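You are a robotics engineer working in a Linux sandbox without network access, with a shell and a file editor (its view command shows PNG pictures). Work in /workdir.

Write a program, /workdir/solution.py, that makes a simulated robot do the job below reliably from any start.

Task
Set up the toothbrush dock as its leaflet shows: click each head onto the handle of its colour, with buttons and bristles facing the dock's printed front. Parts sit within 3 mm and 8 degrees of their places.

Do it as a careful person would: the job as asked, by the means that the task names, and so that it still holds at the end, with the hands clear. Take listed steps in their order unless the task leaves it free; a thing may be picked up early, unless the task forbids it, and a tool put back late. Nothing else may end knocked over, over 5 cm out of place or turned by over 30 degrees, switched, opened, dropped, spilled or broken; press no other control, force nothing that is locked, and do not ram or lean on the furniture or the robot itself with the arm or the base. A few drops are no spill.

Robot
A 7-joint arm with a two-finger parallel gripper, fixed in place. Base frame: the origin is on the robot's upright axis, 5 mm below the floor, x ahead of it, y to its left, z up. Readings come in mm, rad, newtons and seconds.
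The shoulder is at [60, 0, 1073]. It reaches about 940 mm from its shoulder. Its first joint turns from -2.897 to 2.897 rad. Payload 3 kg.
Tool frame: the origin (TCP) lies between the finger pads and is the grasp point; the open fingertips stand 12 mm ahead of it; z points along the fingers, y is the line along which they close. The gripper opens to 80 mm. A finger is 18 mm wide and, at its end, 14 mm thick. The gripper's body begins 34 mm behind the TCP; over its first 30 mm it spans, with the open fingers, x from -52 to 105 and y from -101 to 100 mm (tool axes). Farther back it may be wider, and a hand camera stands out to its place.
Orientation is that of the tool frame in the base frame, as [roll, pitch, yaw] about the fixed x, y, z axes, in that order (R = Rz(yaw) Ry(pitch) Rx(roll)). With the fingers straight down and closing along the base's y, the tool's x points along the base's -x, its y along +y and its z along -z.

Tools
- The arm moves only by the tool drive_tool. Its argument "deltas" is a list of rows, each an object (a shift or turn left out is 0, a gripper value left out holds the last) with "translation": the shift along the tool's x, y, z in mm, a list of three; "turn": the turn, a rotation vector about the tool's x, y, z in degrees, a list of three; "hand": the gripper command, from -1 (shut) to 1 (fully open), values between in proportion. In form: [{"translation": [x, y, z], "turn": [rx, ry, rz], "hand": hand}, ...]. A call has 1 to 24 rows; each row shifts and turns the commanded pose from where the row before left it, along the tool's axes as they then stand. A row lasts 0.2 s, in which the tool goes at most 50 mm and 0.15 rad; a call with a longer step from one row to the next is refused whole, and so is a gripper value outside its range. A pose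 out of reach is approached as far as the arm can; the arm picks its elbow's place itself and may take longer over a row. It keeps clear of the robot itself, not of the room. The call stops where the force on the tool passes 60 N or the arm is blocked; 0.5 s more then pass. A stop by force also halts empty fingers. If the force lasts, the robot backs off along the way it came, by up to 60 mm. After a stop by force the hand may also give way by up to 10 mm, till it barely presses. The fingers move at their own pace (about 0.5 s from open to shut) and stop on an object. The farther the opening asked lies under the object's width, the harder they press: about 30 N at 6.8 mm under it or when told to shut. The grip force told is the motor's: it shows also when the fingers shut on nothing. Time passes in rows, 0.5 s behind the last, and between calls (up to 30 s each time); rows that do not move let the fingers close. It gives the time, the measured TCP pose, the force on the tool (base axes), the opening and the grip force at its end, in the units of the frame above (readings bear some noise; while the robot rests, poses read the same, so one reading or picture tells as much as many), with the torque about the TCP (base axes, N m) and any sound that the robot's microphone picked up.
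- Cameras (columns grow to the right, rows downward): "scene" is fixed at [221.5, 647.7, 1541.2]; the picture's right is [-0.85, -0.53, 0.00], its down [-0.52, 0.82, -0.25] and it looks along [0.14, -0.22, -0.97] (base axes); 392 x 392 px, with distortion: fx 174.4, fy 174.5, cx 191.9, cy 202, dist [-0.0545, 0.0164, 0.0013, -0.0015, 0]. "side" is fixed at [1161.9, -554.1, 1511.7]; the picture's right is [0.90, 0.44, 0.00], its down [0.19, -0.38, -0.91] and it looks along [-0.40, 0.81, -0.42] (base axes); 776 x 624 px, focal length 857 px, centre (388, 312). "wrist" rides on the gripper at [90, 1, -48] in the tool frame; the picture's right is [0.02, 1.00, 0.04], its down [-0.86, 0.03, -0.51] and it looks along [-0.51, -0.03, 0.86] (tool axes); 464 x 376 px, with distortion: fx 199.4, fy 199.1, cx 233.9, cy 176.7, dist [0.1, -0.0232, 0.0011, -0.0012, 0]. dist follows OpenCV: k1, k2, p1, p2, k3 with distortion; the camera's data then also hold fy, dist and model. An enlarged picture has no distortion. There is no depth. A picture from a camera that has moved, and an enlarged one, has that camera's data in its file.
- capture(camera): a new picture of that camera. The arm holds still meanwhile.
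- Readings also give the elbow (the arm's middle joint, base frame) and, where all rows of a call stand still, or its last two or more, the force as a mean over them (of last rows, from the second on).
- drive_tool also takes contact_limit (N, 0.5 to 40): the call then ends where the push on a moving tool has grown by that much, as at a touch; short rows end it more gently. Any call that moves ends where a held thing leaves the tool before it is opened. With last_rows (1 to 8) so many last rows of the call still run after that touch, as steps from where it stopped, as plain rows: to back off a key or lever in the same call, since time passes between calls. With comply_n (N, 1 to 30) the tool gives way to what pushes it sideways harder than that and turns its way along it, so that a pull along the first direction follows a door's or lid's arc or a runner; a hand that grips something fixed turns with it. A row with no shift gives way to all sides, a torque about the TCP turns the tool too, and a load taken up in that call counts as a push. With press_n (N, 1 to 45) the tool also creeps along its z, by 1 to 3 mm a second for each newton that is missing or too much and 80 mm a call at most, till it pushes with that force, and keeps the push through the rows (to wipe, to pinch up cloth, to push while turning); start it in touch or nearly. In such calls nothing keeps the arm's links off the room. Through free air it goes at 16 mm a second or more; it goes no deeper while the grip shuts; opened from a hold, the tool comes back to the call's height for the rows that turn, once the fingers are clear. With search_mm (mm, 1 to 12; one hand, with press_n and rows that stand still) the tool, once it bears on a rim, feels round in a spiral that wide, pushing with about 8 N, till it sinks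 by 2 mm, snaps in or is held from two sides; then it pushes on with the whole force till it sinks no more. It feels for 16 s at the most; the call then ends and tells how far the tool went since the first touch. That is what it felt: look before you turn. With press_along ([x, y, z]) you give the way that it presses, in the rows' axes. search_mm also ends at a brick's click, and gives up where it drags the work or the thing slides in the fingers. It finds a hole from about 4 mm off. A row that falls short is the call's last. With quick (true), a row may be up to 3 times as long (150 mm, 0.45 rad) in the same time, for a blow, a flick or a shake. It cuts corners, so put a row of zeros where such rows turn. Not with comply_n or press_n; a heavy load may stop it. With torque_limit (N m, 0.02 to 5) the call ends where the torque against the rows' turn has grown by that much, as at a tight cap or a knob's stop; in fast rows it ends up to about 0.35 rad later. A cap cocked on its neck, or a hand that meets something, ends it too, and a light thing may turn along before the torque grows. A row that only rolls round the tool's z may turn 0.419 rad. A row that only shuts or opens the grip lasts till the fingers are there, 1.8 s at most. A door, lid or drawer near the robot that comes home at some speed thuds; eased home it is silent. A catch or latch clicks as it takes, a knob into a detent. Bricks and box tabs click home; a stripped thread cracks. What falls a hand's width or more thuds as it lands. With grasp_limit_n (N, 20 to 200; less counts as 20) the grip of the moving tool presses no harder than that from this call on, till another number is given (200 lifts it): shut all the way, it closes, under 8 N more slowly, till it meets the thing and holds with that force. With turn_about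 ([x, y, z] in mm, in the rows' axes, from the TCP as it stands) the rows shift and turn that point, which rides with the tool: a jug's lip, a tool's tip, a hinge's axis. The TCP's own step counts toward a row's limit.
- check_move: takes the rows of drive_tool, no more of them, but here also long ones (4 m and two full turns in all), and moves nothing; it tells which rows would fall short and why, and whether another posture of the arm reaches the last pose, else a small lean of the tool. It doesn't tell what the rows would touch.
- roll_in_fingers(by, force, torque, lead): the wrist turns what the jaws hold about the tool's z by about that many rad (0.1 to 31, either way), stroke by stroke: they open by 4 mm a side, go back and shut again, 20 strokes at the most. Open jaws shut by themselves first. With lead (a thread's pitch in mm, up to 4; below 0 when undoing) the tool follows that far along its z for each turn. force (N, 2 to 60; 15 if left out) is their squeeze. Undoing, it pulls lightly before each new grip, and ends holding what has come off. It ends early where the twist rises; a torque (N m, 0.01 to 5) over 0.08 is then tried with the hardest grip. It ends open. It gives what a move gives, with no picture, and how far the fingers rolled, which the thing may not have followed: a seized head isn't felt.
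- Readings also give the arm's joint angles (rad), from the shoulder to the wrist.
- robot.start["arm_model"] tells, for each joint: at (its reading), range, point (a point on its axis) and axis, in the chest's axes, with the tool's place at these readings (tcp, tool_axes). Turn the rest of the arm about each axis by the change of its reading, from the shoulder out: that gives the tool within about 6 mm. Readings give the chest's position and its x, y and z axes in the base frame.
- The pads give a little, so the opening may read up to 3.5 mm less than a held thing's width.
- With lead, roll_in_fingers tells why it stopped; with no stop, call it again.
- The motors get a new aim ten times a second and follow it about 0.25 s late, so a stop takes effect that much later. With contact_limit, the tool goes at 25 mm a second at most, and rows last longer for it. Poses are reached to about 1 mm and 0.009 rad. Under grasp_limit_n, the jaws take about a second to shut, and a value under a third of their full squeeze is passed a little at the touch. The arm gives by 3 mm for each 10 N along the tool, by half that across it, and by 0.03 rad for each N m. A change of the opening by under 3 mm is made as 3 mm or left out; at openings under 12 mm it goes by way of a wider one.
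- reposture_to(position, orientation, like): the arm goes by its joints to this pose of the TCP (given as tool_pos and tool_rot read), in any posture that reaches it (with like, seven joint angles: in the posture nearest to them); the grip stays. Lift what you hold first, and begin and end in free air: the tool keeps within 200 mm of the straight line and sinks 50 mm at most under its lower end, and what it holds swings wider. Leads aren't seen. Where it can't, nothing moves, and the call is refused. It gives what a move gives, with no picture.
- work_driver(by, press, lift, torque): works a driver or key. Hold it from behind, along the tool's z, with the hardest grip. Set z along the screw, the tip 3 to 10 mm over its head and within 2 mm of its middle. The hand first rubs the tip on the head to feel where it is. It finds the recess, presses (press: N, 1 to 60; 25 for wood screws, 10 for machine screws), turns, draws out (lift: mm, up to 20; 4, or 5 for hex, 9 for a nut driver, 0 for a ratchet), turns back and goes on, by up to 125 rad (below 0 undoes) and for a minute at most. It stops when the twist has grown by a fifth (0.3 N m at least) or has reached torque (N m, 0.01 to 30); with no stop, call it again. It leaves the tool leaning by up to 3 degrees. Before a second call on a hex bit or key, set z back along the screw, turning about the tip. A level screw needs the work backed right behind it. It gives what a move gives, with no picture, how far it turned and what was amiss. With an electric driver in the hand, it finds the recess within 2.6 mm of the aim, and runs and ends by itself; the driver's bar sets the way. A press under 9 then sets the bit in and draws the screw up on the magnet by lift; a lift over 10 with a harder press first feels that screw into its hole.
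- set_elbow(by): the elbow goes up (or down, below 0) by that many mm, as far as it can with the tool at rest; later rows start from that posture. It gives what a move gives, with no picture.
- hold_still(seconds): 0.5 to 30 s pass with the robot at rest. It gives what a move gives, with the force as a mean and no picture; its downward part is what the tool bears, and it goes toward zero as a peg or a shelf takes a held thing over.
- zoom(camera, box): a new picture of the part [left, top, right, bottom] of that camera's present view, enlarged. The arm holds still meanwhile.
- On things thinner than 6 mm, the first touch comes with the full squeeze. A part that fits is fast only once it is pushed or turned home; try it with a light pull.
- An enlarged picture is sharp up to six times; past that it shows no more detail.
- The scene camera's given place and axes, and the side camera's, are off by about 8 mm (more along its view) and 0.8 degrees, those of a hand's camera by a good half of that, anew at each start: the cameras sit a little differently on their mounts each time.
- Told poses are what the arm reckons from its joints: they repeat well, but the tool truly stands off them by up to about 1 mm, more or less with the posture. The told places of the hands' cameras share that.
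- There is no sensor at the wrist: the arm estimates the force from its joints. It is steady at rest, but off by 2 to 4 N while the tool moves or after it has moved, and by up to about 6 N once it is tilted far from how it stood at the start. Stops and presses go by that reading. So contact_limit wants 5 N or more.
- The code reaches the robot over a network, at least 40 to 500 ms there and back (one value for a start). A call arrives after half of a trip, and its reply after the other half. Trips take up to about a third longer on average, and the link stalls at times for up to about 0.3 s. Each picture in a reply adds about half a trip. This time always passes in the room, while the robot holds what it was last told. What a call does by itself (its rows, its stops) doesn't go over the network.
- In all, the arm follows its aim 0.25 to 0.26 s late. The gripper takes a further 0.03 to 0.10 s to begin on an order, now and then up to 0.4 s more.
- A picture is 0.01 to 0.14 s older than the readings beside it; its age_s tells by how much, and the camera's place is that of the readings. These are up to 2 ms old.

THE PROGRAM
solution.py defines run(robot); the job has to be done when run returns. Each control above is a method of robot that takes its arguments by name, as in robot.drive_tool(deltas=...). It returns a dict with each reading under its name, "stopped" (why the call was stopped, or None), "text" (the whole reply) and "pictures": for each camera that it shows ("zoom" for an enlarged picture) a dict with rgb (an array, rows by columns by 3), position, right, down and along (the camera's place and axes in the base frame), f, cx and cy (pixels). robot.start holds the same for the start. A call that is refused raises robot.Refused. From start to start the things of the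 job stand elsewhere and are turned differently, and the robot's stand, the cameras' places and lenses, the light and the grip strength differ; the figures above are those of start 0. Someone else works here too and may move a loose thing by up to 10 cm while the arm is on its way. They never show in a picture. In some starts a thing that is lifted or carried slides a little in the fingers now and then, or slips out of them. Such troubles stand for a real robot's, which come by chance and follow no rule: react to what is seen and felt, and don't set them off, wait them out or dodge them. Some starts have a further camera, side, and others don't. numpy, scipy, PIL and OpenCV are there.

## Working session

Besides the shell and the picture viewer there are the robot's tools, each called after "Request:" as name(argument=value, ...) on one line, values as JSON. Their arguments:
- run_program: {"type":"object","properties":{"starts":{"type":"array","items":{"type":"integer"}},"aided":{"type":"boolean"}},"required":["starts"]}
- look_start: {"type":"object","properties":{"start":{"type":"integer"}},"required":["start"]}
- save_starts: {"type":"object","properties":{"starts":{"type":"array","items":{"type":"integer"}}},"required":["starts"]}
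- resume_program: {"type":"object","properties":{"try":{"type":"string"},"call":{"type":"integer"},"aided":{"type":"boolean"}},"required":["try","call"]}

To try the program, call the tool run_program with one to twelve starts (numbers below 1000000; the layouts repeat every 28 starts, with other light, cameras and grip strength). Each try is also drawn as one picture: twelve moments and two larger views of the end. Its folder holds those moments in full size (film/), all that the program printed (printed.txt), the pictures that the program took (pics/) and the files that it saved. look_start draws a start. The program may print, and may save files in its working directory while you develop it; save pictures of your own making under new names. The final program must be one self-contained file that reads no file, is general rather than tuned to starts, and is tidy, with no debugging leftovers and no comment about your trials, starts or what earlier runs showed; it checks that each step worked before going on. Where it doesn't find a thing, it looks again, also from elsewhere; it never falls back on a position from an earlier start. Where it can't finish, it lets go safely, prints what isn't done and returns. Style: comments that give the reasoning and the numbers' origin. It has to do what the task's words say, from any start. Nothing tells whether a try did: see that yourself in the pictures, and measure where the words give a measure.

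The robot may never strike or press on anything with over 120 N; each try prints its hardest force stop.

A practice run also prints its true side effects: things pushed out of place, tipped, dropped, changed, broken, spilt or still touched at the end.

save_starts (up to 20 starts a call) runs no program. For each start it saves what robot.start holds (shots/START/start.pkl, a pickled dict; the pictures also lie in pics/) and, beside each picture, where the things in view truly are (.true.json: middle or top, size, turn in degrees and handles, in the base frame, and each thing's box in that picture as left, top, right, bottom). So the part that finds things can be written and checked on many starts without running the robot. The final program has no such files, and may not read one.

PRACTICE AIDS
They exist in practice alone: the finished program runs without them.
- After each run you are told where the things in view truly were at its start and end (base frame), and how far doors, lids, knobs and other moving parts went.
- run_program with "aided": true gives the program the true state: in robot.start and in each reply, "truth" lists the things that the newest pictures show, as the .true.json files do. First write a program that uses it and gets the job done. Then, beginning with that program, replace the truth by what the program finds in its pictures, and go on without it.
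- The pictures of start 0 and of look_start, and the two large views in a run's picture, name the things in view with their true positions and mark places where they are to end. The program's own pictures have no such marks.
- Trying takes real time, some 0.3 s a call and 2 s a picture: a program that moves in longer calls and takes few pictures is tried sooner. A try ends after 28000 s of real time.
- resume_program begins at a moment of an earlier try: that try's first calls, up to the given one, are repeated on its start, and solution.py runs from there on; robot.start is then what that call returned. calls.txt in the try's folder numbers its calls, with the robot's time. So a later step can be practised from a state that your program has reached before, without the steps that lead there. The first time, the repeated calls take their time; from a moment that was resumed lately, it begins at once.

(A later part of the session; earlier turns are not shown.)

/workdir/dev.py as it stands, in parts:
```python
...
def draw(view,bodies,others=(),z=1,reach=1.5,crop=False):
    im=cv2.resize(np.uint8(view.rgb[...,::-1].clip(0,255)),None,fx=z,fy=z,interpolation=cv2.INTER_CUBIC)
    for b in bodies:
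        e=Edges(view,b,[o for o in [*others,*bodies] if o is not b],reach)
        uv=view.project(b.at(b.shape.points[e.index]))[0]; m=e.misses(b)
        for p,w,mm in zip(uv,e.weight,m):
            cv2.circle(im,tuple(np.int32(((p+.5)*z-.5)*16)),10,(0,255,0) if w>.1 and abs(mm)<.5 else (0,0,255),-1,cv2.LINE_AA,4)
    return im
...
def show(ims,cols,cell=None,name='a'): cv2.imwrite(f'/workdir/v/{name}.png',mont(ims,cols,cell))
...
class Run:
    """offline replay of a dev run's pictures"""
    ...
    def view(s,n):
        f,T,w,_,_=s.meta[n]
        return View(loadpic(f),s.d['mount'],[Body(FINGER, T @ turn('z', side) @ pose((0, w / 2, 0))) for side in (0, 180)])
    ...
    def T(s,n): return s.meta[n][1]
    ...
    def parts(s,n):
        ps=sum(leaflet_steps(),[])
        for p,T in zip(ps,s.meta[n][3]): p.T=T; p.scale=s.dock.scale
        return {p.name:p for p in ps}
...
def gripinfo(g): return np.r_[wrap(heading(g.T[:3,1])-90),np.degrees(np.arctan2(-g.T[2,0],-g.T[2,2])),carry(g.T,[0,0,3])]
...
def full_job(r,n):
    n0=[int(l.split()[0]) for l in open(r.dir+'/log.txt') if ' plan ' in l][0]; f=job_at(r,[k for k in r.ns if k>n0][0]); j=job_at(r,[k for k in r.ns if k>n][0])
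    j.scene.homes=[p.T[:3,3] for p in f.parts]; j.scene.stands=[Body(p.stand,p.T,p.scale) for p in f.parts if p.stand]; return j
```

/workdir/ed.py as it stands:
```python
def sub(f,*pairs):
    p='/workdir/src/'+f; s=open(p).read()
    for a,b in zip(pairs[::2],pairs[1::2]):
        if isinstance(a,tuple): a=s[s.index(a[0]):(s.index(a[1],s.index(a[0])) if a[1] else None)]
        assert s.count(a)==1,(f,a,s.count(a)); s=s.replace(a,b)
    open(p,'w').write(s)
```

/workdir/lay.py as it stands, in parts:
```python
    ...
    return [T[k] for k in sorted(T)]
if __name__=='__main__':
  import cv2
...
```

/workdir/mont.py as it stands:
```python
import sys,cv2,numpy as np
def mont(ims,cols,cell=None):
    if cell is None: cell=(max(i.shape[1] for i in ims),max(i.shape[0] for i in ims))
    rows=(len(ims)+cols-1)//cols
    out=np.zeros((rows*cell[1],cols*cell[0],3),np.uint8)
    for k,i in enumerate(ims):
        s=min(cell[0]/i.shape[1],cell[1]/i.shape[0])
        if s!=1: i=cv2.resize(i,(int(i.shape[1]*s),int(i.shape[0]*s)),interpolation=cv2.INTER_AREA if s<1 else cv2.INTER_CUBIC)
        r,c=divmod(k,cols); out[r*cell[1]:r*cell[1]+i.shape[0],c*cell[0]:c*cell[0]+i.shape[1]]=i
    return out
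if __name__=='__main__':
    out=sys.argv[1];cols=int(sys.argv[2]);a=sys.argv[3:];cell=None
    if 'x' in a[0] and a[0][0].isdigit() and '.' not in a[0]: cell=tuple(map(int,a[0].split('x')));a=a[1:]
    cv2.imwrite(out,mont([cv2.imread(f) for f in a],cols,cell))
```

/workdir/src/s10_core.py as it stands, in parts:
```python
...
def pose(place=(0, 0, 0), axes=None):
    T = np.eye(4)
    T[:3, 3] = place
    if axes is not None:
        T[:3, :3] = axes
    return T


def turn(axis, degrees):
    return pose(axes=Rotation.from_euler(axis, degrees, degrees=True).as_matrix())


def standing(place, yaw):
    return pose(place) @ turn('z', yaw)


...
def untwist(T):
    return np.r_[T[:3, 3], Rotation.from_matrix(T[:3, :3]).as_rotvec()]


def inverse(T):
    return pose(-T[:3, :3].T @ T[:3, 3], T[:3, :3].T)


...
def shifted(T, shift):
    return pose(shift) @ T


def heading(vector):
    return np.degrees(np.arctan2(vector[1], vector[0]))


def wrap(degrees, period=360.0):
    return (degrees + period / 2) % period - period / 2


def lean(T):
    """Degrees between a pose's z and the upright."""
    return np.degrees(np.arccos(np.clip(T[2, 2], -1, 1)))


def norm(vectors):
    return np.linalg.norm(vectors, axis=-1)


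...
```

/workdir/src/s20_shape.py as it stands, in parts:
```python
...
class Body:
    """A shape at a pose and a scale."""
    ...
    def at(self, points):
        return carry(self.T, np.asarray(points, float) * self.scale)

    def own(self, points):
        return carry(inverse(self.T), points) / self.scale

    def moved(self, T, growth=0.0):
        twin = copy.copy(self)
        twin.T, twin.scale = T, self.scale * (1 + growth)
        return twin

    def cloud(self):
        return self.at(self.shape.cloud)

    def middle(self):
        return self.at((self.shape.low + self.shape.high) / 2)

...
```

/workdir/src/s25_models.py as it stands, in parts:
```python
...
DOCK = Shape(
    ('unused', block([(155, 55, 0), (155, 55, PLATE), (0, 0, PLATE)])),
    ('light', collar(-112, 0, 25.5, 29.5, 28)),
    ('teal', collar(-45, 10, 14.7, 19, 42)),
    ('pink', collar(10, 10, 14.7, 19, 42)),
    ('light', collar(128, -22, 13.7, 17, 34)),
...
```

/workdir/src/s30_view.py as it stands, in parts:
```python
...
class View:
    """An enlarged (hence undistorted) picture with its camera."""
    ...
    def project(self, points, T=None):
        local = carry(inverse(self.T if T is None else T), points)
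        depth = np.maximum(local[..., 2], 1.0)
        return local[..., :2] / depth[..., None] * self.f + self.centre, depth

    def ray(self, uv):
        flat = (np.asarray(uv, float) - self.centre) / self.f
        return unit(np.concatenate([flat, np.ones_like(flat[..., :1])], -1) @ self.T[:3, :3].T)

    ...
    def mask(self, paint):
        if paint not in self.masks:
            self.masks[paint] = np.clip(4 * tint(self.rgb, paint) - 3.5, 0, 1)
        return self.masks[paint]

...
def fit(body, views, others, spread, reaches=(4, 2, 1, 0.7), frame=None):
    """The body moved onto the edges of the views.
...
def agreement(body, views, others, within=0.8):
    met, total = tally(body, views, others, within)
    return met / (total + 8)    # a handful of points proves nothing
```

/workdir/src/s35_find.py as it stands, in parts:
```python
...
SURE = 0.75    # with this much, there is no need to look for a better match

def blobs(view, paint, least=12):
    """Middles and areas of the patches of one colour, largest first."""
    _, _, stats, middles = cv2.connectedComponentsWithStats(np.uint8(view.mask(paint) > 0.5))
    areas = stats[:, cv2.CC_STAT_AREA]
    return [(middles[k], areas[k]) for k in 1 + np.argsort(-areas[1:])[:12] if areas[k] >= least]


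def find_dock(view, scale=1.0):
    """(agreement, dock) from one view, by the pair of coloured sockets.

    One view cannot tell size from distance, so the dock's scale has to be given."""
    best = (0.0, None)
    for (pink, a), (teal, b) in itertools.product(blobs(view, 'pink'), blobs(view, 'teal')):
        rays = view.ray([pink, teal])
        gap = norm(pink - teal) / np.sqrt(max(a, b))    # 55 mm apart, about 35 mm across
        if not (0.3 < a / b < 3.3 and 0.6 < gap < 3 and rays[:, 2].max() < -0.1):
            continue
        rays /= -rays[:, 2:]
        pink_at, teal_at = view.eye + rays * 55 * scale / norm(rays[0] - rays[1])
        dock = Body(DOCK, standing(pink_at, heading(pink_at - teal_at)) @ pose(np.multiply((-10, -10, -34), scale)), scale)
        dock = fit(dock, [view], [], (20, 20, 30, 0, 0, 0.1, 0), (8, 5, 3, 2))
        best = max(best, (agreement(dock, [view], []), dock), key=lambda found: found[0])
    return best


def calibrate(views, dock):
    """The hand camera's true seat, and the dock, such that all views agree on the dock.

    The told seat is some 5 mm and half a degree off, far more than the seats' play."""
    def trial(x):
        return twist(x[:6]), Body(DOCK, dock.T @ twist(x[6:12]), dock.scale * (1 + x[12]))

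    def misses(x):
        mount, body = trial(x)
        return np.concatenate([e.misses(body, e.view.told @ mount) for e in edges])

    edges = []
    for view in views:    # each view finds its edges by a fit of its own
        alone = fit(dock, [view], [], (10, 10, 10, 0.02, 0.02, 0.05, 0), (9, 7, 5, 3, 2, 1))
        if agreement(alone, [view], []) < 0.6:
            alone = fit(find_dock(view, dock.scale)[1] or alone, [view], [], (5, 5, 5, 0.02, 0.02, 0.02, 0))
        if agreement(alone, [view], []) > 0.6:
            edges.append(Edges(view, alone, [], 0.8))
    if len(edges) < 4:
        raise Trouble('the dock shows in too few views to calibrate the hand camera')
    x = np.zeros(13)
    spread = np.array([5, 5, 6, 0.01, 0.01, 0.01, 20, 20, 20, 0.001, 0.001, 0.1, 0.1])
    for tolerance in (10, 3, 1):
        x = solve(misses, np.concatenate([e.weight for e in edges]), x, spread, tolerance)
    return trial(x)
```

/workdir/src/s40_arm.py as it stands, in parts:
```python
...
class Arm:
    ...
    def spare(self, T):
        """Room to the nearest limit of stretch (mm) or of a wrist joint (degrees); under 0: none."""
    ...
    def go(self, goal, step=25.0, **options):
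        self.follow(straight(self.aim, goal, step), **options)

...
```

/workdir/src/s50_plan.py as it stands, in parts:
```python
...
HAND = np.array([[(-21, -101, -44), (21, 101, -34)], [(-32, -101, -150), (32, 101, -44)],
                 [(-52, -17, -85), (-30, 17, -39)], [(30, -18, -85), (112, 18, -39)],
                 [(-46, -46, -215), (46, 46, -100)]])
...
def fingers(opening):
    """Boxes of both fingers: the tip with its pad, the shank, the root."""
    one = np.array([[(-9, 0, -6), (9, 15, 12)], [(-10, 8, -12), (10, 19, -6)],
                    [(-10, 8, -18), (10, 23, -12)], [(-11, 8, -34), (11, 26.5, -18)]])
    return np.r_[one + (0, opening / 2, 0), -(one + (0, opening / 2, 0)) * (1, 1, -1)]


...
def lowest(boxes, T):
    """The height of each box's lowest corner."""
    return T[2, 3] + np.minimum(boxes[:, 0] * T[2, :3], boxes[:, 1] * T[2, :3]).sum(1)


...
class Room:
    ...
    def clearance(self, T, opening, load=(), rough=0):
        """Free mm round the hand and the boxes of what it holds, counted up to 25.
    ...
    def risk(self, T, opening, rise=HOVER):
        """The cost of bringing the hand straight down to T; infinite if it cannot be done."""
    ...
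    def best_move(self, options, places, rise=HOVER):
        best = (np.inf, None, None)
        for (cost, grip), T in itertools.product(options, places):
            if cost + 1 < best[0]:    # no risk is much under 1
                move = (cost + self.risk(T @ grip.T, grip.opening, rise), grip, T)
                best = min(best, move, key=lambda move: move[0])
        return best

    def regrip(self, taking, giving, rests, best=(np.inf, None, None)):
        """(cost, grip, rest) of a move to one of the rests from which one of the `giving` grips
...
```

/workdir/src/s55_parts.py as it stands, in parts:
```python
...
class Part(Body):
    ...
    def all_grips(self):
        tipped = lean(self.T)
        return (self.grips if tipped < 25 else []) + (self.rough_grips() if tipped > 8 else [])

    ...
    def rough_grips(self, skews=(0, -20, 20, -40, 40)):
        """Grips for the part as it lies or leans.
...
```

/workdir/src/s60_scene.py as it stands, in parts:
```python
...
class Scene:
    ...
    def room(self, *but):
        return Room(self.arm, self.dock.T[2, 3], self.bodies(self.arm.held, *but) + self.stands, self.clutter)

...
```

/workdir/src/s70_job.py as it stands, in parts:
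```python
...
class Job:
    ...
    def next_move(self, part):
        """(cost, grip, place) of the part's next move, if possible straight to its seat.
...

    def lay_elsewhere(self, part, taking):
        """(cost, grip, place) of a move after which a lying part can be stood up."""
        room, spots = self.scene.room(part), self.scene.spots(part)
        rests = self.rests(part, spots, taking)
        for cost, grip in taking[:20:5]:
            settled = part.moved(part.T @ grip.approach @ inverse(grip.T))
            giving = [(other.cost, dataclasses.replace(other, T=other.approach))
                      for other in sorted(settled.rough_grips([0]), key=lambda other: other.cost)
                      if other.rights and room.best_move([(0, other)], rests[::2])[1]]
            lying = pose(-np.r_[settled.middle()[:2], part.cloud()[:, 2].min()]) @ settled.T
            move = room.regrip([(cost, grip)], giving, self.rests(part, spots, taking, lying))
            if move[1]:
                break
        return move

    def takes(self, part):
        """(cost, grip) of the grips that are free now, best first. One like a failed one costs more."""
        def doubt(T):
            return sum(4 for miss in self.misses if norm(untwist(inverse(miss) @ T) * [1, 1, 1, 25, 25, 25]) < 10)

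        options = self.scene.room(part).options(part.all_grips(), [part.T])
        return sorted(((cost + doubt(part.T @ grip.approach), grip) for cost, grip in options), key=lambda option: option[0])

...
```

```bash
cd /workdir && python3 jd.py 017; grep -v "push\|found" runs/017_start34/log.txt | cut -c1-170 | head -40
```

```text
017_start9 worst 2.0 2 [] snaps 2 465 
017_start34 worst 461.4 96 ['teal toothbrush handle 349.1 53', 'pink toothbrush handle 461.4 66', 'clear brush cover 403.6 2'] snaps 0 151 Stopped: there is no free way to move the left yellow head.|Not done: 
     107 TROUBLE a move ended early (stopped in row 23: the held thing left the tool; the commanded pose is now the measured one)
     111 MOVED yellow brush head 167.74 [580.0 382.0 884.0] [452.0 487.0 857.0] -79.00 107 tcp [461.6 401.0 1076.3]
     134 fallen! left yellow head 5 1.25 err -0.2 0.5 0.7 yaw -1 tilt 107/107
     134 TROUBLE there is no free way to move the left yellow head
     140 TROUBLE there is no free way to move the left yellow head
     145 TROUBLE there is no free way to move the left yellow head
     150 TROUBLE there is no free way to move the left yellow head
017_start35 worst 2.9 2 ['toothpaste tube 2.9 0'] snaps 2 525 
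     31 TROUBLE the dock shows in too few views to calibrate the hand camera
017_start40 worst 1.5 3 [] snaps 2 503 
     207 TROUBLE the toothpaste tube is no longer where it was
35 cal [1.0 2.2 2.0 0.0 0.4 0.1] [500.8 417.7 825.9] 0.96 5
54 unwind [1.0 -0.7 0.0 2.5 0.0 1.3 0.0] [1.0 -0.4 0.0 2.2 0.0 1.3 -0.0] joint angles: [1.011, -0.449, 0.031, 2.244, 0.012, 1.34, -0.012]|elbow: [25.0, -52.0, 1393.9]|che
59 plan right yellow head 1 9.51 [-90.0 0.0 0.0 0.0 56.6] [88.0 24.0 28.0] 0.01
64  see [-0.1 -0.1 1.1 0.0 0.0 -1.8] 0.88 err 0.2 0.7 0.8 yaw 2 tilt 0/0
67  see [0.1 -0.0 -0.1 0.0 0.0 -1.3] 0.91 err 0.2 0.8 0.7 yaw 1 tilt 0/0
70  shut 11.10 12.46 23.60
75  held [0.1 0.9 -0.2 0.9 -0.1 -0.0] 0.90 err -0.8 0.5 0.2 yaw 0 tilt 1/0 11.10 23.60
76  base [-0.2 -0.5 -0.4 0.0 0.0 0.0] 0.93
78  held [0.1 0.8 -0.2 0.8 0.1 0.0] 0.89 err -1.0 -0.1 0.9 yaw 1 tilt 0/1 11.10 23.80
79  base [-0.3 -0.4 -0.2 0.0 0.0 0.0] 0.88
94 plan left yellow head 1 4.51 [-180.0 0.0 0.0 -2.8 56.6] [64.0 24.0 28.0] 0.01
98  review teal handle 0.53 110.01
98  review pink head 0.61 143.23
99  see [-0.5 -0.0 0.5 0.0 0.0 -1.7] 0.92 err 0.2 1.1 0.4 yaw -2 tilt 0/0
102  see [-0.0 -0.0 -0.1 0.0 0.0 -1.7] 0.93 err 0.2 1.1 0.3 yaw -4 tilt 0/0
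105  shut 11.80 12.27 24.00
107 !! stopped in row 23: the held thing left the tool; the commanded pose is now the measured one ['heard: thud']
107 TROUBLE a move ended early (stopped in row 23: the held thing left the tool; the commanded pose is now the measured one)
111 MOVED yellow brush head 167.74 [580.0 382.0 884.0] [452.0 487.0 857.0] -79.00 107 tcp [461.6 401.0 1076.3]
113 dock anew 0.84 [500.4 417.6 825.9]
124 fallen? left yellow head 1.10 err -1.3 -0.2 1.9 yaw -6 tilt 107/107
134 fallen! left yellow head 5 1.25 err -0.2 0.5 0.7 yaw -1 tilt 107/107
134 plan left yellow head 1 inf None None None
134 TROUBLE there is no free way to move the left yellow head
140 dock anew 0.87 [500.6 417.5 825.9]
140 plan left yellow head 1 inf None None None
140 TROUBLE there is no free way to move the left yellow head
145 dock anew 0.87 [500.5 417.7 825.9]
145 plan left yellow head 1 inf None None None
145 TROUBLE there is no free way to move the left yellow head
150 dock anew 0.87 [500.5 417.6 825.9]
150 plan left yellow head 1 inf None None None
150 TROUBLE there is no free way to move the left yellow head
151 end 371.64 68.14 52
```

```bash
cd /workdir && cat > /tmp/a.py <<'E'
exec(open('/workdir/dev.py').read())
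r=Run('017_start34'); print(r.ns[-20:])
ns=[n for n in r.ns if 125<=n<=134]
P=r.parts([n for n in r.ns if n>134][0]); h=P['left yellow head']
print(r.dock.own(h.T[:3,3]), r.dock.own(h.at((0,0,60))), inverse(r.dock.T)@h.T)
show([draw(r.view(n),[h]) for n in ns],2,(464,376))
E
python3 /tmp/a.py
```

```text
[98, 99, 102, 111, 113, 116, 118, 120, 122, 124, 127, 130, 132, 134, 138, 140, 143, 145, 148, 150]
[-107.15    1.97   42.  ] [-67.59  43.73  24.94] [[   0.74   -0.11    0.66 -102.71]
 [  -0.66   -0.29    0.7     1.89]
 [   0.11   -0.95   -0.28   40.25]
 [   0.      0.      0.      1.  ]]
```

View /workdir/v/a.png

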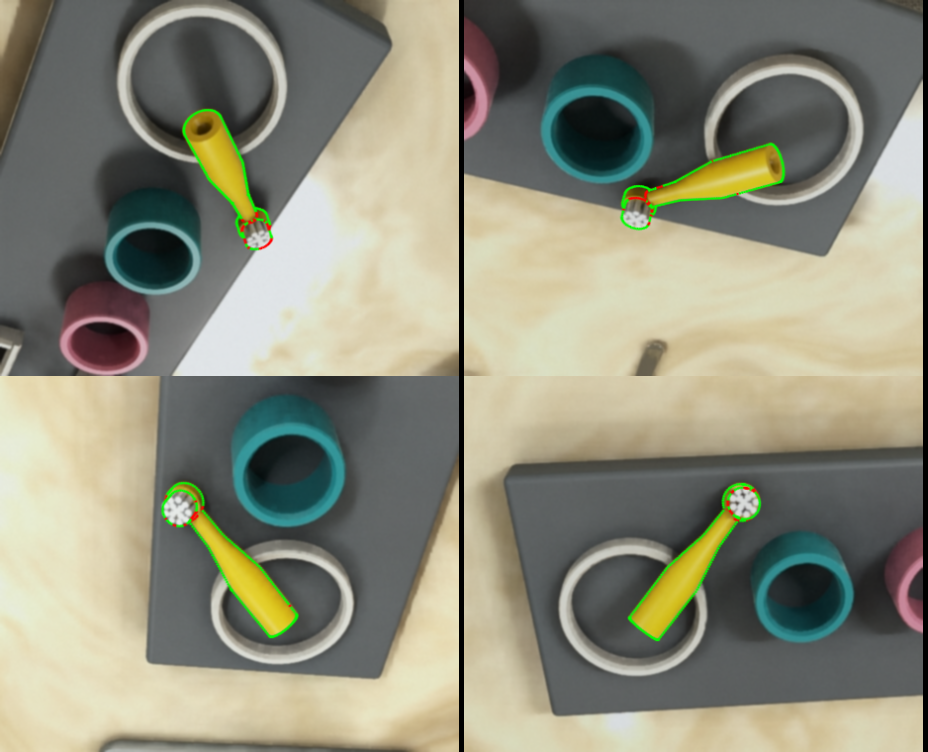

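```bash
cd /workdir && cat > /tmp/a.py <<'E'
exec(open('/workdir/dev.py').read())
r=Run('017_start34'); j=full_job(r,134); h=j.P['left yellow head']; s=j.scene; room=s.room(h)
G=h.all_grips(); print(len(G))
for g in G:
    T=h.T@g.approach
    print(gripinfo(g),'%.1f'%g.cost,g.rights,'clear %.1f spare %.1f'%(room.clearance(T,g.opening),j.arm.spare(T)), 'lean %.0f'%(180-lean(T))) if norm(untwist(inverse(g.approach)@g.T)[3:])<.3 else 0
tk=j.takes(h); print([(round(c,1),gripinfo(g),g.rights) for c,g in tk][:12])
t=time.time(); print(j.next_move(h)[0],time.time()-t)
E
python3 /tmp/a.py
```

```text
166
[ 97.   121.51   0.     0.     8.63] 12.2 False clear -0.0 spare 10.9 lean 15
[ 97.   106.51   0.     0.     8.63] 10.1 False clear 2.0 spare 24.2 lean 0
[97.   89.51  0.    0.    8.63] 8.0 False clear -0.2 spare 44.0 lean 17
[97.   72.51  0.    0.    8.63] 6.3 False clear -0.6 spare 64.8 lean 34
[ -83.   -136.51   -0.     -0.      8.63] 14.7 False clear -0.8 spare 8.6 lean 30
[ -83.   -121.51    0.      0.      8.63] 12.2 False clear -0.0 spare 10.9 lean 15
[ -83.   -106.51    0.      0.      8.63] 10.1 False clear 2.0 spare 24.2 lean 0
[-83.   -89.51   0.     0.     8.63] 8.0 False clear -0.2 spare 44.0 lean 17
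[ 97.   121.51   0.     0.    19.17] 10.2 False clear -2.4 spare 10.9 lean 15
[ 97.   106.51   0.     0.    19.17] 8.1 False clear -1.0 spare 24.6 lean 0
[97.   89.51  0.    0.   19.17] 6.0 False clear -1.9 spare 44.6 lean 17
[97.   72.51  0.    0.   19.17] 4.3 False clear -3.1 spare 65.8 lean 34
[ -83.   -136.51    0.      0.     19.17] 12.7 False clear -2.5 spare 8.3 lean 30
[ -83.   -121.51    0.      0.     19.17] 10.2 False clear -2.4 spare 10.9 lean 15
[ -83.   -106.51    0.      0.     19.17] 8.1 False clear -1.0 spare 24.6 lean 0
[-83.   -89.51   0.     0.    19.17] 6.0 False clear -1.9 spare 44.6 lean 17
[ 97.   121.51   0.56  -4.02  40.97] 13.2 False clear -5.0 spare 11.6 lean 15
[ 97.   106.51   0.25  -2.1   41.55] 11.1 False clear -4.8 spare 25.7 lean 0
[97.   89.51  0.52 -4.23 40.91] 9.0 False clear -4.4 spare 46.6 lean 17
[97.   72.51  0.67 -5.43 40.55] 7.3 False clear -4.9 spare 68.5 lean 34
[ -83.   -136.51    0.71   -5.23   40.61] 15.7 False clear -4.6 spare 8.0 lean 30
[ -83.   -121.51    0.56   -4.02   40.97] 13.2 False clear -5.0 spare 11.6 lean 15
[ -83.   -106.51    0.25   -2.1    41.55] 11.1 False clear -4.8 spare 25.7 lean 0
[-83.   -89.51   0.52  -4.23  40.91] 9.0 False clear -4.4 spare 46.6 lean 17
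[ 90.   121.51  -0.    -7.97  54.19] 9.7 False clear -4.6 spare 12.2 lean 15
[ 90.   106.51   0.    -6.03  54.76] 7.5 False clear -4.4 spare 26.8 lean 0
[90.   89.51 -0.   -8.18 54.13] 5.5 False clear -4.9 spare 48.0 lean 17
[90.   72.51 -0.   -9.38 53.77] 3.7 False clear -4.9 spare 57.8 lean 34
[ -90.   -136.51   -0.     -9.19   53.83] 12.1 False clear -4.6 spare 7.9 lean 30
[ -90.   -121.51   -0.     -7.97   54.19] 9.7 False clear -4.6 spare 12.2 lean 15
[ -90.   -106.51    0.     -6.03   54.76] 7.5 False clear -4.4 spare 26.8 lean 0
[-90.   -89.51  -0.    -8.18  54.13] 5.5 True clear -4.9 spare 48.0 lean 17
[  6.71 180.    -0.02  -0.96  31.38] 8.0 False clear 4.1 spare 25.2 lean 0
[  6.71 160.     0.07  -1.69  31.16] 8.0 False clear 2.4 spare 48.2 lean 20
[   6.71 -160.      0.07   -1.69   31.16] 8.0 False clear 2.3 spare 10.4 lean 20
[-173.29 -180.     -0.02   -0.96   31.38] 8.0 False clear 4.1 spare -24.2 lean 0
[-173.29  160.      0.07   -1.69   31.16] 8.0 False clear 2.3 spare 8.7 lean 20
[-173.29 -160.      0.07   -1.69   31.16] 8.0 False clear 2.4 spare -15.5 lean 20
[(np.float64(13.3), array([  6.71, 180.  ,  -0.02,  -0.96,  31.38]), np.False_), (np.float64(16.6), array([  6.71, 160.  ,   0.07,  -1.69,  31.16]), np.False_), (np.float64(17.7), array([   6.71, -160.  ,    0.07,   -1.69,   31.16]), np.False_), (np.float64(19.5), array([-173.29,  160.  ,    0.07,   -1.69,   31.16]), np.False_), (np.float64(22.5), array([ 90.  , 106.51,   0.  ,  -6.03,  54.76]), np.False_), (np.float64(22.6), array([ -90.  , -106.51,    0.  ,   -6.03,   54.76]), np.False_)]
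inf 3.5294108390808105
```

```bash
cd /workdir && python3 - <<'E'
exec(open('ed.py').read())
sub('s70_job.py',
("    def lay_elsewhere(self, part, taking):","    def takes"),
'''    def lay_elsewhere(self, part, taking):
        """(cost, grip, place) of a move that lays a part level, such that it can then be stood up."""
        room, spots = self.scene.room(part), self.scene.spots(part)
        rests = self.rests(part, spots, taking)
        for cost, grip in taking[:3] + taking[3:20:4]:
            T = part.T @ grip.approach @ inverse(grip.T)
            lying = part.moved(turn('y', 90 - lean(T)) @ turn('z', -heading(T[:3, 2])) @ T)
            lying.T = shifted(lying.T, -np.r_[lying.middle()[:2], lying.cloud()[:, 2].min()])
            giving = [(other.cost, dataclasses.replace(other, T=other.approach))
                      for other in sorted(lying.rough_grips([0]), key=lambda other: other.cost)
                      if other.rights and room.best_move([(0, other)], rests[::2])[1]]
            move = room.regrip([(cost, grip)], giving, self.rests(part, spots, taking, lying.T))
            if move[1]:
                break
        return move

''')
E
cat > /tmp/a.py <<'E'
exec(open('/workdir/dev.py').read())
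r=Run('017_start34'); j=full_job(r,134); h=j.P['left yellow head']; s=j.scene; room=s.room(h)
t=time.time(); c,g,T=j.next_move(h); print(c,g and gripinfo(g),g and (s.dock.own(T[:3,3]),lean(T)),time.time()-t)
E
python3 /tmp/a.py; grep -v "push\|found" runs/017_start35/log.txt | cut -c1-170 | head -5;  grep -B8 -A22 TROUBLE runs/017_start40/log.txt | grep -v push| cut -c1-150
```

```text
inf None None 6.8379950523376465
31 TROUBLE the dock shows in too few views to calibrate the hand camera
75 cal [6.2 1.9 -7.9 0.5 -0.4 0.1] [638.0 204.7 816.7] 0.93 5
96 plan right yellow head 1 9.28 [90.0 -10.0 0.0 0.0 54.7] [-112.0 0.0 20.0] 0.00
102  see [-0.2 0.5 0.3 0.0 0.0 1.2] 0.94 err 0.6 -0.4 -0.4 yaw -1 tilt 0/0
105  see [-0.1 0.0 0.1 0.0 0.0 0.7] 0.91 err 0.7 -0.4 -0.4 yaw -0 tilt 0/0
198 inspect cover 2 0.79 0.35 0.31 err -1.3 0.3 -0.4 yaw 0 tilt 0/0
198 plan toothpaste tube 1 3.62 [-180.0 20.0 0.0 0.0 86.5] [128.0 -22.0 20.0] 0.00
203  see [0.1 0.0 0.3 0.0 0.0 -0.5] 0.65 err 0.1 -0.2 0.1 yaw -0 tilt 0/0
206  see [-0.0 -0.0 -0.1 0.0 0.0 0.1] 0.35 err 0.1 -0.3 0.0 yaw -0 tilt 0/0
207 TROUBLE the toothpaste tube is no longer where it was
213 dock anew 0.94 [686.9 282.7 815.1]
225 found toothpaste tube 3 0.86 err 0.4 -0.9 0.4 yaw 0 tilt 0/0
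235 found toothpaste tube 5 0.88 err 0.3 -0.2 -0.3 yaw 0 tilt 0/0
235 plan toothpaste tube 1 4.34 [0.0 10.0 0.0 0.0 86.5] [128.0 -22.0 20.0] 0.00
240  review teal handle 0.54 78.69
241  see [0.1 -0.2 0.1 0.0 0.0 -0.2] 0.79 err 0.4 -0.3 -0.2 yaw 0 tilt 0/0
244  see [-0.2 0.1 0.2 0.0 0.0 0.1] 0.81 err 0.3 -0.3 0.1 yaw 0 tilt 0/0
247  shut 10.30 11.51 22.00
251  held [0.8 -0.9 0.0 -0.7 -0.5 0.0] 0.67 err -0.3 -0.4 -0.3 yaw -0 tilt 1/0 10.30 21.50
252  base [0.3 0.0 0.0 0.0 0.0 0.0] 0.96
254  held [0.9 -0.3 0.0 -0.2 -0.6 0.0] 0.69 err -0.1 -0.5 0.4 yaw -0 tilt 1/1 10.30 21.90
255  base [0.3 0.2 -0.0 0.0 0.0 0.0] 0.93
268 plan floss box 1 16.72 [-90.0 -50.0 0.0 0.0 35.6] [62.0 -33.0 20.0] 0.00
273  review pink handle 0.62 77.30
274  see [0.1 0.3 0.1 0.0 0.0 -0.3] 0.65 err 0.5 0.5 -0.2 yaw -0 tilt 0/0
277  see [-0.1 0.0 0.5 0.0 0.0 -0.0] 0.80 err 0.5 0.6 0.3 yaw -0 tilt 0/0
```

```bash
cd /workdir && cat > /tmp/a.py <<'E'
exec(open('/workdir/dev.py').read())
r=Run('017_start34'); j=full_job(r,134); part=h=j.P['left yellow head']; s=j.scene; room=s.room(h)
taking=j.takes(h); spots=s.spots(h); print(s.dock.own(spots)); rests=j.rests(h,spots,taking); print(len(rests))
for cost,grip in taking[:1]+taking[4:5]:
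    T = part.T @ grip.approach @ inverse(grip.T)
    lying = part.moved(turn('y', 90 - lean(T)) @ turn('z', -heading(T[:3, 2])) @ T)
    lying.T = shifted(lying.T, -np.r_[lying.middle()[:2], lying.cloud()[:, 2].min()]); print(lying.T)
    for o in lying.rough_grips([0]):
        if lowest(HAND,o.T).min()>-12: print(gripinfo(o),o.rights,lowest(HAND,o.T).min().round(1),lowest(fingers(o.opening),o.T).min().round(1),room.best_move([(0,o)],rests[::2])[0])
    R=j.rests(part,spots,taking,lying.T); print(len(R),[round(room.risk(x@grip.T,grip.opening)) if room.risk(x@grip.T,grip.opening)<99 else '-' for x in R])
E
python3 /tmp/a.py
```

```text
[[-112.      0.     20.  ]
 [ -17.5   -35.     20.  ]
 [ -62.    -34.     20.  ]
 [-388.18  -25.21    3.41]
 [-438.65  -12.      3.42]
 [-372.07  -79.03    3.41]]
144
[[ -0.     0.     1.   -31.87]
 [ -0.99  -0.12  -0.    -0.13]
 [  0.12  -0.99   0.     6.63]
 [  0.     0.     0.     1.  ]]
[-83.   -90.     0.57  -4.63  42.17] False -9.8 31.2 inf
[-83.   -73.     0.83  -6.86  42.17] True 4.7 30.9 2.983977326101897
[-90.   -90.     0.    -4.67  56.55] True 4.6 45.6 4.6790141326093115
[-90.   -73.    -0.    -6.91  56.55] True 19.1 45.3 1.5731444082912633
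79 ['-', '-', '-', '-', '-', '-', '-', '-', '-', '-', '-', '-', '-', '-', '-', '-', '-', '-', '-', '-', '-', '-', '-', '-', '-', '-', '-', '-', '-', '-', '-', '-', '-', '-', '-', '-', '-', '-', '-', '-', '-', '-', '-', '-', '-', '-', '-', '-', '-', '-', '-', '-', '-', '-', '-', '-', '-', '-', '-', '-', '-', '-', '-', '-', '-', '-', '-', '-', '-', '-', '-', '-', '-', '-', '-', '-', '-', '-', '-']
[[  0.     0.     1.   -31.87]
 [ -1.     0.    -0.     0.  ]
 [  0.    -1.     0.     6.61]
 [  0.     0.     0.     1.  ]]
[-90.   -90.     0.    -4.69  42.17] False -9.8 31.2 inf
[-90.   -73.     0.    -6.93  42.17] True 4.7 30.9 3.3894051924296478
[-90.   -90.     0.    -4.69  56.55] True 4.6 45.6 4.678997222617296
[-90.   -73.     0.    -6.93  56.55] True 19.1 45.3 1.5731333334403708
79 ['-', '-', '-', '-', '-', '-', '-', '-', '-', '-', '-', '-', '-', '-', '-', '-', '-', '-', '-', '-', '-', '-', '-', '-', '-', '-', '-', '-', '-', '-', '-', '-', '-', '-', '-', '-', '-', '-', '-', '-', '-', '-', '-', '-', '-', '-', '-', '-', '-', '-', '-', '-', '-', '-', '-', '-', '-', '-', '-', '-', '-', '-', '-', '-', '-', '-', '-', '-', '-', '-', '-', '-', '-', '-', '-', '-', '-', '-', '-']
```

```bash
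cd /workdir && python3 - <<'E'
exec(open('ed.py').read())
sub('s70_job.py',
("    def lay_elsewhere(self, part, taking):","    def takes"),
'''    def lay_elsewhere(self, part, taking):
        """(cost, grip, place) of a move after which a lying part can be stood up.

        It is set down at the slope that it has, and sinks level when it is let go."""
        room, spots = self.scene.room(part), self.scene.spots(part)
        rests = self.rests(part, spots, taking)
        for cost, grip in taking[:20:4]:
            T = part.T @ grip.approach @ inverse(grip.T)
            held, level = (part.on_origin(turn('y', sink) @ turn('z', -heading(T[:3, 2])) @ T)
                           for sink in (0, 90 - lean(T)))
            giving = [(other.cost, dataclasses.replace(other, T=inverse(held.T) @ level.T @ other.approach))
                      for other in sorted(level.rough_grips([0]), key=lambda other: other.cost)
                      if other.rights and room.best_move([(0, other)], rests[::2])[1]]
            move = room.regrip([(cost, grip)], giving, self.rests(part, spots, taking, held.T))
            if move[1]:
                break
        return move

''')
sub('s20_shape.py',
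"    def cloud(self):\n        return self.at(self.shape.cloud)\n",
'''    def on_origin(self, T):
        """The body turned as T is, resting on the level z = 0 with its middle over the origin."""
        turned = self.moved(T)
        return self.moved(shifted(T, -np.r_[turned.middle()[:2], turned.cloud()[:, 2].min()]))

    def cloud(self):
        return self.at(self.shape.cloud)
''')
E
cat > /tmp/a.py <<'E'
exec(open('/workdir/dev.py').read())
r=Run('017_start34'); j=full_job(r,134); h=j.P['left yellow head']; s=j.scene; room=s.room(h)
t=time.time(); c,g,T=j.next_move(h); print(c,g and gripinfo(g),g and (s.dock.own(T[:3,3]),lean(T)),time.time()-t)
r=Run('017_start40'); P=r.parts(206); t=P['toothpaste tube']; O=[r.dock]+[p for p in P.values() if p is not t]
ims=[draw(r.view(n),[t],O) for n in (203,206,244)]
r=Run('017_start35'); print(r.ns[:30])
ims+=[np.uint8(r.view(n).rgb[...,::-1]) for n in (r.ns[0],r.ns[1],r.ns[2],r.ns[6],r.ns[7],r.ns[11])]
show(ims,3,(340,276))
E
python3 /tmp/a.py
```

```text
36.36526921865537 [  6.71 180.    -0.02  -0.96  31.38] (array([-48.64, -26.79,  41.99]), np.float64(106.50825958229167)) 2.964690685272217
[2, 4, 6, 9, 12, 14, 16, 18, 20, 23, 25, 27, 29, 31, 35, 37, 39, 42, 45, 47, 49, 51, 53, 56, 58, 60, 62, 64, 66, 69]
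```

View /workdir/v/a.png

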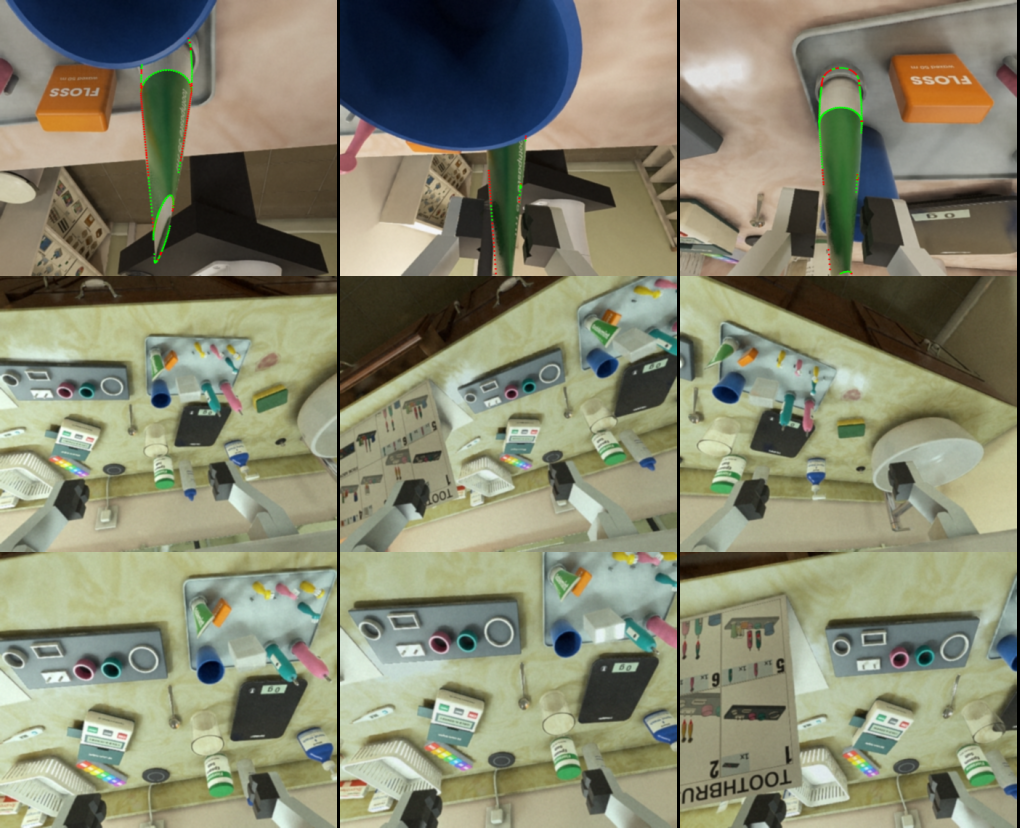

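```bash
cd /workdir && cat > /tmp/a.py <<'E'
exec(open('/workdir/dev.py').read())
r=Run('017_start35'); ims=[]
for n in (2,4,6,9,12,16,23,35,37,39,42,45,49,56):
    v=r.view(n); v.T=v.told; sc,d=find_dock(v); print(n,round(sc,2),d and (r.dock.own(d.T[:3,3]),round(wrap(heading(d.T[:3,0])-heading(r.dock.T[:3,0])),1)), round(find_dock(v,.93)[0],2),[int(a) for _,a in blobs(v,'pink')][:4],[int(a) for _,a in blobs(v,'teal')][:4])
    if n in (2,4,12):
        c=np.int32(v.project(r.dock.at((-20,0,20)))[0]); im=draw(v,[d] if d else [],z=3); x0,y0=np.maximum(c*3-[250,120],0)
        ims.append(im[y0:y0+240,x0:x0+500]); m=np.uint8(np.dstack([v.mask('teal'),v.mask('teal')*0,v.mask('pink')])*255); ims.append(cv2.resize(m,None,fx=3,fy=3)[y0:y0+240,x0:x0+500])
        u=np.int32(v.project(r.dock.at((10,10,36)))[0]); hsv=cv2.cvtColor(v.rgb,cv2.COLOR_RGB2HSV)[u[1],u[0]-10:u[0]+11:2]; print(hsv.T.round(2))
show(ims,2,(500,240))
E
python3 /tmp/a.py
```

```text
2 0.32 (array([  29.98,   56.54, -100.4 ]), np.float64(-11.9)) 0.33 [458, 118, 112, 74] [445, 315, 103, 50]
[[319.17 343.   344.85 344.5  341.72 343.56 348.63 342.96 345.19 342.95 342.56]
 [  0.04   0.17   0.43   0.5    0.47   0.43   0.25   0.14   0.1    0.15   0.3 ]
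 [201.73 185.83  93.67  77.99  62.12  36.3   31.35  60.16 151.07 191.99 121.39]]
4 0.26 (array([ 10.29,  21.21, -19.41]), np.float64(11.4)) 0.28 [242, 105, 78, 54] [522, 281, 39]
[[343.92 341.   335.98 335.06 336.79 339.77 341.09 338.05 332.3  299.77 187.85]
 [  0.25   0.25   0.25   0.39   0.48   0.58   0.54   0.34   0.21   0.06   0.13]
 [128.52 180.89 125.39  47.65  24.26  23.09  46.59 119.89 181.2  120.3  107.7 ]]
6 0.21 (array([-442.34,   16.21,   41.04]), np.float64(177.6)) 0.21 [436, 55] [534, 50]
9 0.65 (array([ -0.34,  32.62, -39.54]), np.float64(0.4)) 0.65 [330, 15] [500, 47]
12 0.28 (array([ 1.36,  4.18, -1.27]), np.float64(7.4)) 0.29 [940, 248, 201, 166] [891, 526, 282, 78]
[[344.23 342.9  342.59 349.97 324.26 345.43 357.2  350.79 331.97 338.17 342.45]
 [  0.23   0.46   0.45   0.3    0.12   0.14   0.18   0.15   0.11   0.08   0.14]
 [168.04  91.61  63.26  34.59  28.29  27.58  28.47  35.95  86.99 200.61 200.5 ]]
16 0.31 (array([  36.59,   49.81, -116.02]), np.float64(-11.4)) 0.31 [1039, 211, 202, 177] [873, 454, 273, 82]
23 0.52 (array([ 662.79,  695.74, -629.2 ]), np.float64(-6.5)) 0.51 [216, 169, 77, 75] [588, 68, 51]
35 0.32 (array([  30.38,   57.99, -101.5 ]), np.float64(-11.8)) 0.32 [464, 124, 108, 67] [446, 315, 106, 49]
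37 0.27 (array([ 10.4 ,  22.32, -21.72]), np.float64(11.4)) 0.36 [231, 103, 79, 34] [485, 290, 36]
39 0.2 (array([-441.58,   13.84,   43.95]), np.float64(177.0)) 0.2 [447, 55] [529, 46]
42 0.64 (array([ -0.38,  32.39, -39.12]), np.float64(0.4)) 0.64 [323, 16] [497, 47]
45 0.27 (array([ 20.83,  39.41, -94.32]), np.float64(-10.3)) 0.26 [941, 253, 194, 163] [905, 510, 285, 80]
49 0.28 (array([  36.5 ,   50.01, -112.37]), np.float64(-10.9)) 0.27 [1049, 209, 206, 185] [881, 452, 273, 79]
56 0.77 (array([ -6.98,  22.95, -37.62]), np.float64(0.1)) 0.77 [383, 77, 76, 33] [581, 71, 48]
```

View /workdir/v/a.png

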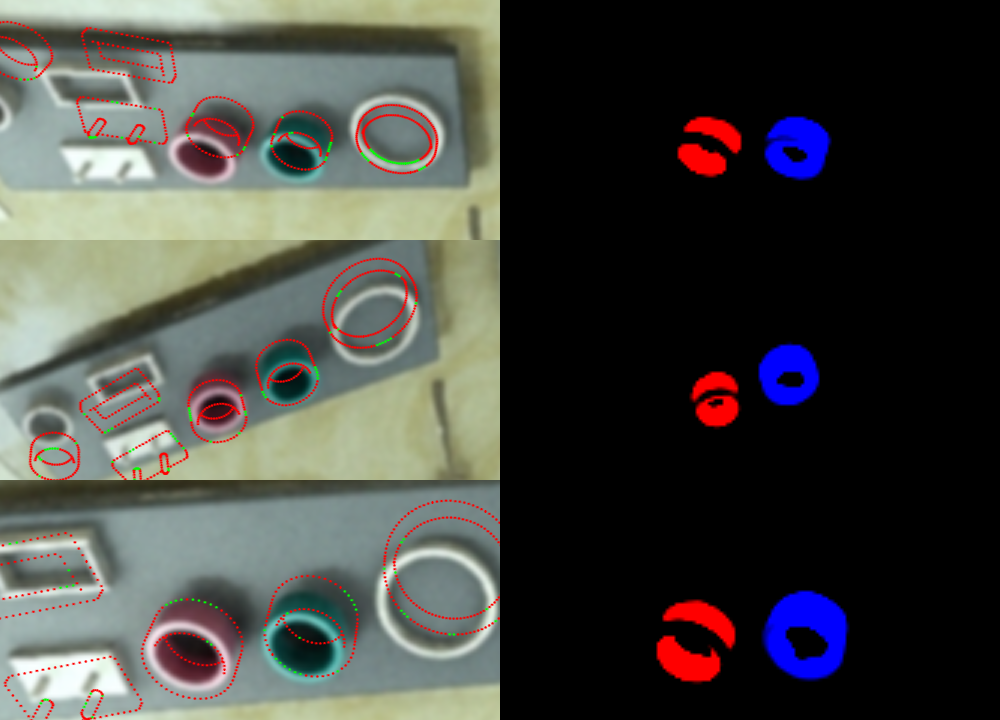

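Request:
save_starts(starts=[56,57,58,59,60,61,62,63,64,65,66,67,68,69,84,85,86,87,88,89])

```text
shots/56: start.pkl, pics/000_scene.true.json, pics/000_wrist.true.json, pics/000_side.true.json
shots/57: start.pkl, pics/000_scene.true.json, pics/000_wrist.true.json, pics/000_side.true.json
shots/58: start.pkl, pics/000_scene.true.json, pics/000_wrist.true.json, pics/000_side.true.json
shots/59: start.pkl, pics/000_scene.true.json, pics/000_wrist.true.json, pics/000_side.true.json
shots/60: start.pkl, pics/000_scene.true.json, pics/000_wrist.true.json, pics/000_side.true.json
shots/61: start.pkl, pics/000_scene.true.json, pics/000_wrist.true.json, pics/000_side.true.json
shots/62: start.pkl, pics/000_scene.true.json, pics/000_wrist.true.json, pics/000_side.true.json
shots/63: start.pkl, pics/000_scene.true.json, pics/000_wrist.true.json, pics/000_side.true.json
shots/64: start.pkl, pics/000_scene.true.json, pics/000_wrist.true.json, pics/000_side.true.json
shots/65: start.pkl, pics/000_scene.true.json, pics/000_wrist.true.json, pics/000_side.true.json
shots/66: start.pkl, pics/000_scene.true.json, pics/000_wrist.true.json, pics/000_side.true.json
shots/67: start.pkl, pics/000_scene.true.json, pics/000_wrist.true.json, pics/000_side.true.json
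shots/68: start.pkl, pics/000_scene.true.json, pics/000_wrist.true.json, pics/000_side.true.json
shots/69: start.pkl, pics/000_scene.true.json, pics/000_wrist.true.json, pics/000_side.true.json
shots/84: start.pkl, pics/000_scene.true.json, pics/000_wrist.true.json, pics/000_side.true.json
shots/85: start.pkl, pics/000_scene.true.json, pics/000_wrist.true.json, pics/000_side.true.json
shots/86: start.pkl, pics/000_scene.true.json, pics/000_wrist.true.json, pics/000_side.true.json
shots/87: start.pkl, pics/000_scene.true.json, pics/000_wrist.true.json, pics/000_side.true.json
shots/88: start.pkl, pics/000_scene.true.json, pics/000_wrist.true.json, pics/000_side.true.json
shots/89: start.pkl, pics/000_scene.true.json, pics/000_wrist.true.json, pics/000_side.true.json
```

```bash
cd /workdir && python3 - <<'E'
exec(open('ed.py').read())
sub('s35_find.py',
("def blobs(","def calibrate"),
'''def blobs(view, paint, least=12):
    """Middles and areas of the patches of one colour, largest first."""
    mask = cv2.morphologyEx(view.mask(paint), cv2.MORPH_CLOSE, np.ones((7, 7)))    # a lit rim is too pale to count
    _, _, stats, middles = cv2.connectedComponentsWithStats(np.uint8(mask > 0.5))
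    areas = stats[:, cv2.CC_STAT_AREA]
    return [(middles[k], areas[k]) for k in 1 + np.argsort(-areas[1:])[:12] if areas[k] >= least]


def find_dock(view, scale=1.0):
    """(agreement, dock) from one view, by the pair of coloured sockets.

    One view cannot tell size from distance, so the dock's scale has to be given."""
    best = (0.0, None)
    for (pink, a), (teal, b) in itertools.product(blobs(view, 'pink'), blobs(view, 'teal')):
        rays = view.ray([pink, teal])
        gap = norm(pink - teal) / np.sqrt(max(a, b))    # 55 mm apart, about 35 mm across
        if not (0.3 < a / b < 3.3 and 0.6 < gap < 3 and rays[:, 2].max() < -0.1):
            continue
        rays /= -rays[:, 2:]
        for span, swing in itertools.product((55, 50, 60), (0, -7, 7)):    # a patch's middle is only a rough guide
            if best[0] > SURE:
                return best
            middle = view.eye + rays.mean(0) * span * scale / norm(rays[0] - rays[1])
            T = standing(middle, heading(rays[0] - rays[1]) + swing) @ pose(np.multiply((17.5, -10, -34), scale))
            dock = fit(Body(DOCK, T, scale), [view], [], (20, 20, 30, 0, 0, 0.1, 0), (8, 5, 3, 2))
            best = max(best, (agreement(dock, [view], []), dock), key=lambda found: found[0])
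    return best


''')
E
cat > /tmp/a.py <<'E'
exec(open('/workdir/dev.py').read())
r=Run('017_start35'); ims=[]
for n in (2,4,6,9,12,16,23,35,37,39,42,45,49,56):
    v=r.view(n); v.T=v.told; t=time.time(); sc,d=find_dock(v); print(n,round(sc,2),d and (r.dock.own(d.T[:3,3]),round(wrap(heading(d.T[:3,0])-heading(r.dock.T[:3,0])),1)), round(time.time()-t,1))
E
python3 /tmp/a.py
```

```text
2 0.56 (array([ 19.61,  28.61, -47.35]), np.float64(-4.8)) 1.5
4 0.72 (array([  8.89,  29.78, -37.31]), np.float64(0.2)) 0.4
6 0.26 (array([-436.79,   16.72,   47.55]), np.float64(167.0)) 0.4
9 0.65 (array([ -0.35,  32.64, -39.57]), np.float64(0.4)) 0.4
12 0.74 (array([ 14.72,  25.59, -39.83]), np.float64(0.0)) 0.9
16 0.74 (array([ 18.81,  25.89, -40.5 ]), np.float64(0.0)) 1.4
23 0.78 (array([ -6.81,  22.87, -37.25]), np.float64(0.1)) 0.1
35 0.69 (array([ 18.46,  33.34, -40.77]), np.float64(-0.2)) 0.8
37 0.64 (array([  8.92,  30.39, -38.18]), np.float64(2.3)) 0.4
39 0.27 (array([-436.92,   16.94,   47.12]), np.float64(167.1)) 0.4
42 0.65 (array([ -0.42,  32.16, -39.22]), np.float64(0.3)) 0.4
45 0.73 (array([ 15.25,  25.39, -39.7 ]), np.float64(0.0)) 1.2
49 0.73 (array([ 19.08,  26.19, -39.96]), np.float64(0.0)) 1.0
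56 0.77 (array([ -6.98,  22.95, -37.61]), np.float64(0.1)) 0.0
```

```bash
cd /workdir && cat > /tmp/c.py <<'E'
exec(open('/workdir/dev.py').read())
def undist(p):
    K=np.array([[p['f'],0,p['cx']-.5],[0,p.get('fy',p['f']),p['cy']-.5],[0,0,1]]); q=dict(p); q['rgb']=cv2.undistort(np.uint8(p['rgb']),K,np.array(p['dist'],float)); return q
rows=[]; ims=[]
for s in sorted(int(d) for d in os.listdir('/workdir/shots')):
    st=pickle.load(open(f'/workdir/shots/{s}/start.pkl','rb')); tr=json.load(open(f'/workdir/shots/{s}/pics/000_wrist.true.json')); tr=tr if isinstance(tr,list) else tr.get('things',tr)
    v=View(undist(st['pictures']['wrist'])); rows.append((s,v,tr))
if __name__=='__main__' and len(sys.argv)==1:
    print(type(rows[0][2]), str(rows[0][2])[:300])
    for s,v,tr in rows[14:]:
        im=np.uint8(v.rgb[...,::-1]).copy(); sc,d=find_dock(v); cv2.putText(im,f'{s} {sc:.2f}',(5,360),0,1.2,(0,0,255),3); ims.append(im)
    show(ims,5,(232,188))
E
python3 /tmp/c.py
```

```text
<class 'list'> [{'name': 'toothbrush dock', 'centre': [547.0, 575.0, 848.0], 'size': [307.0, 109.0, 46.0], 'yaw': -23.0, 'tilt': 0, 'foot_top_z': [825.0, 871.0], 'box': [283, 122, 444, 262]}, {'name': 'teal toothbrush handle', 'centre': [220.0, 792.0, 900.0], 'size': [28.0, 28.0, 142.0], 'yaw': 99.0, 'tilt': 0, 'f
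```

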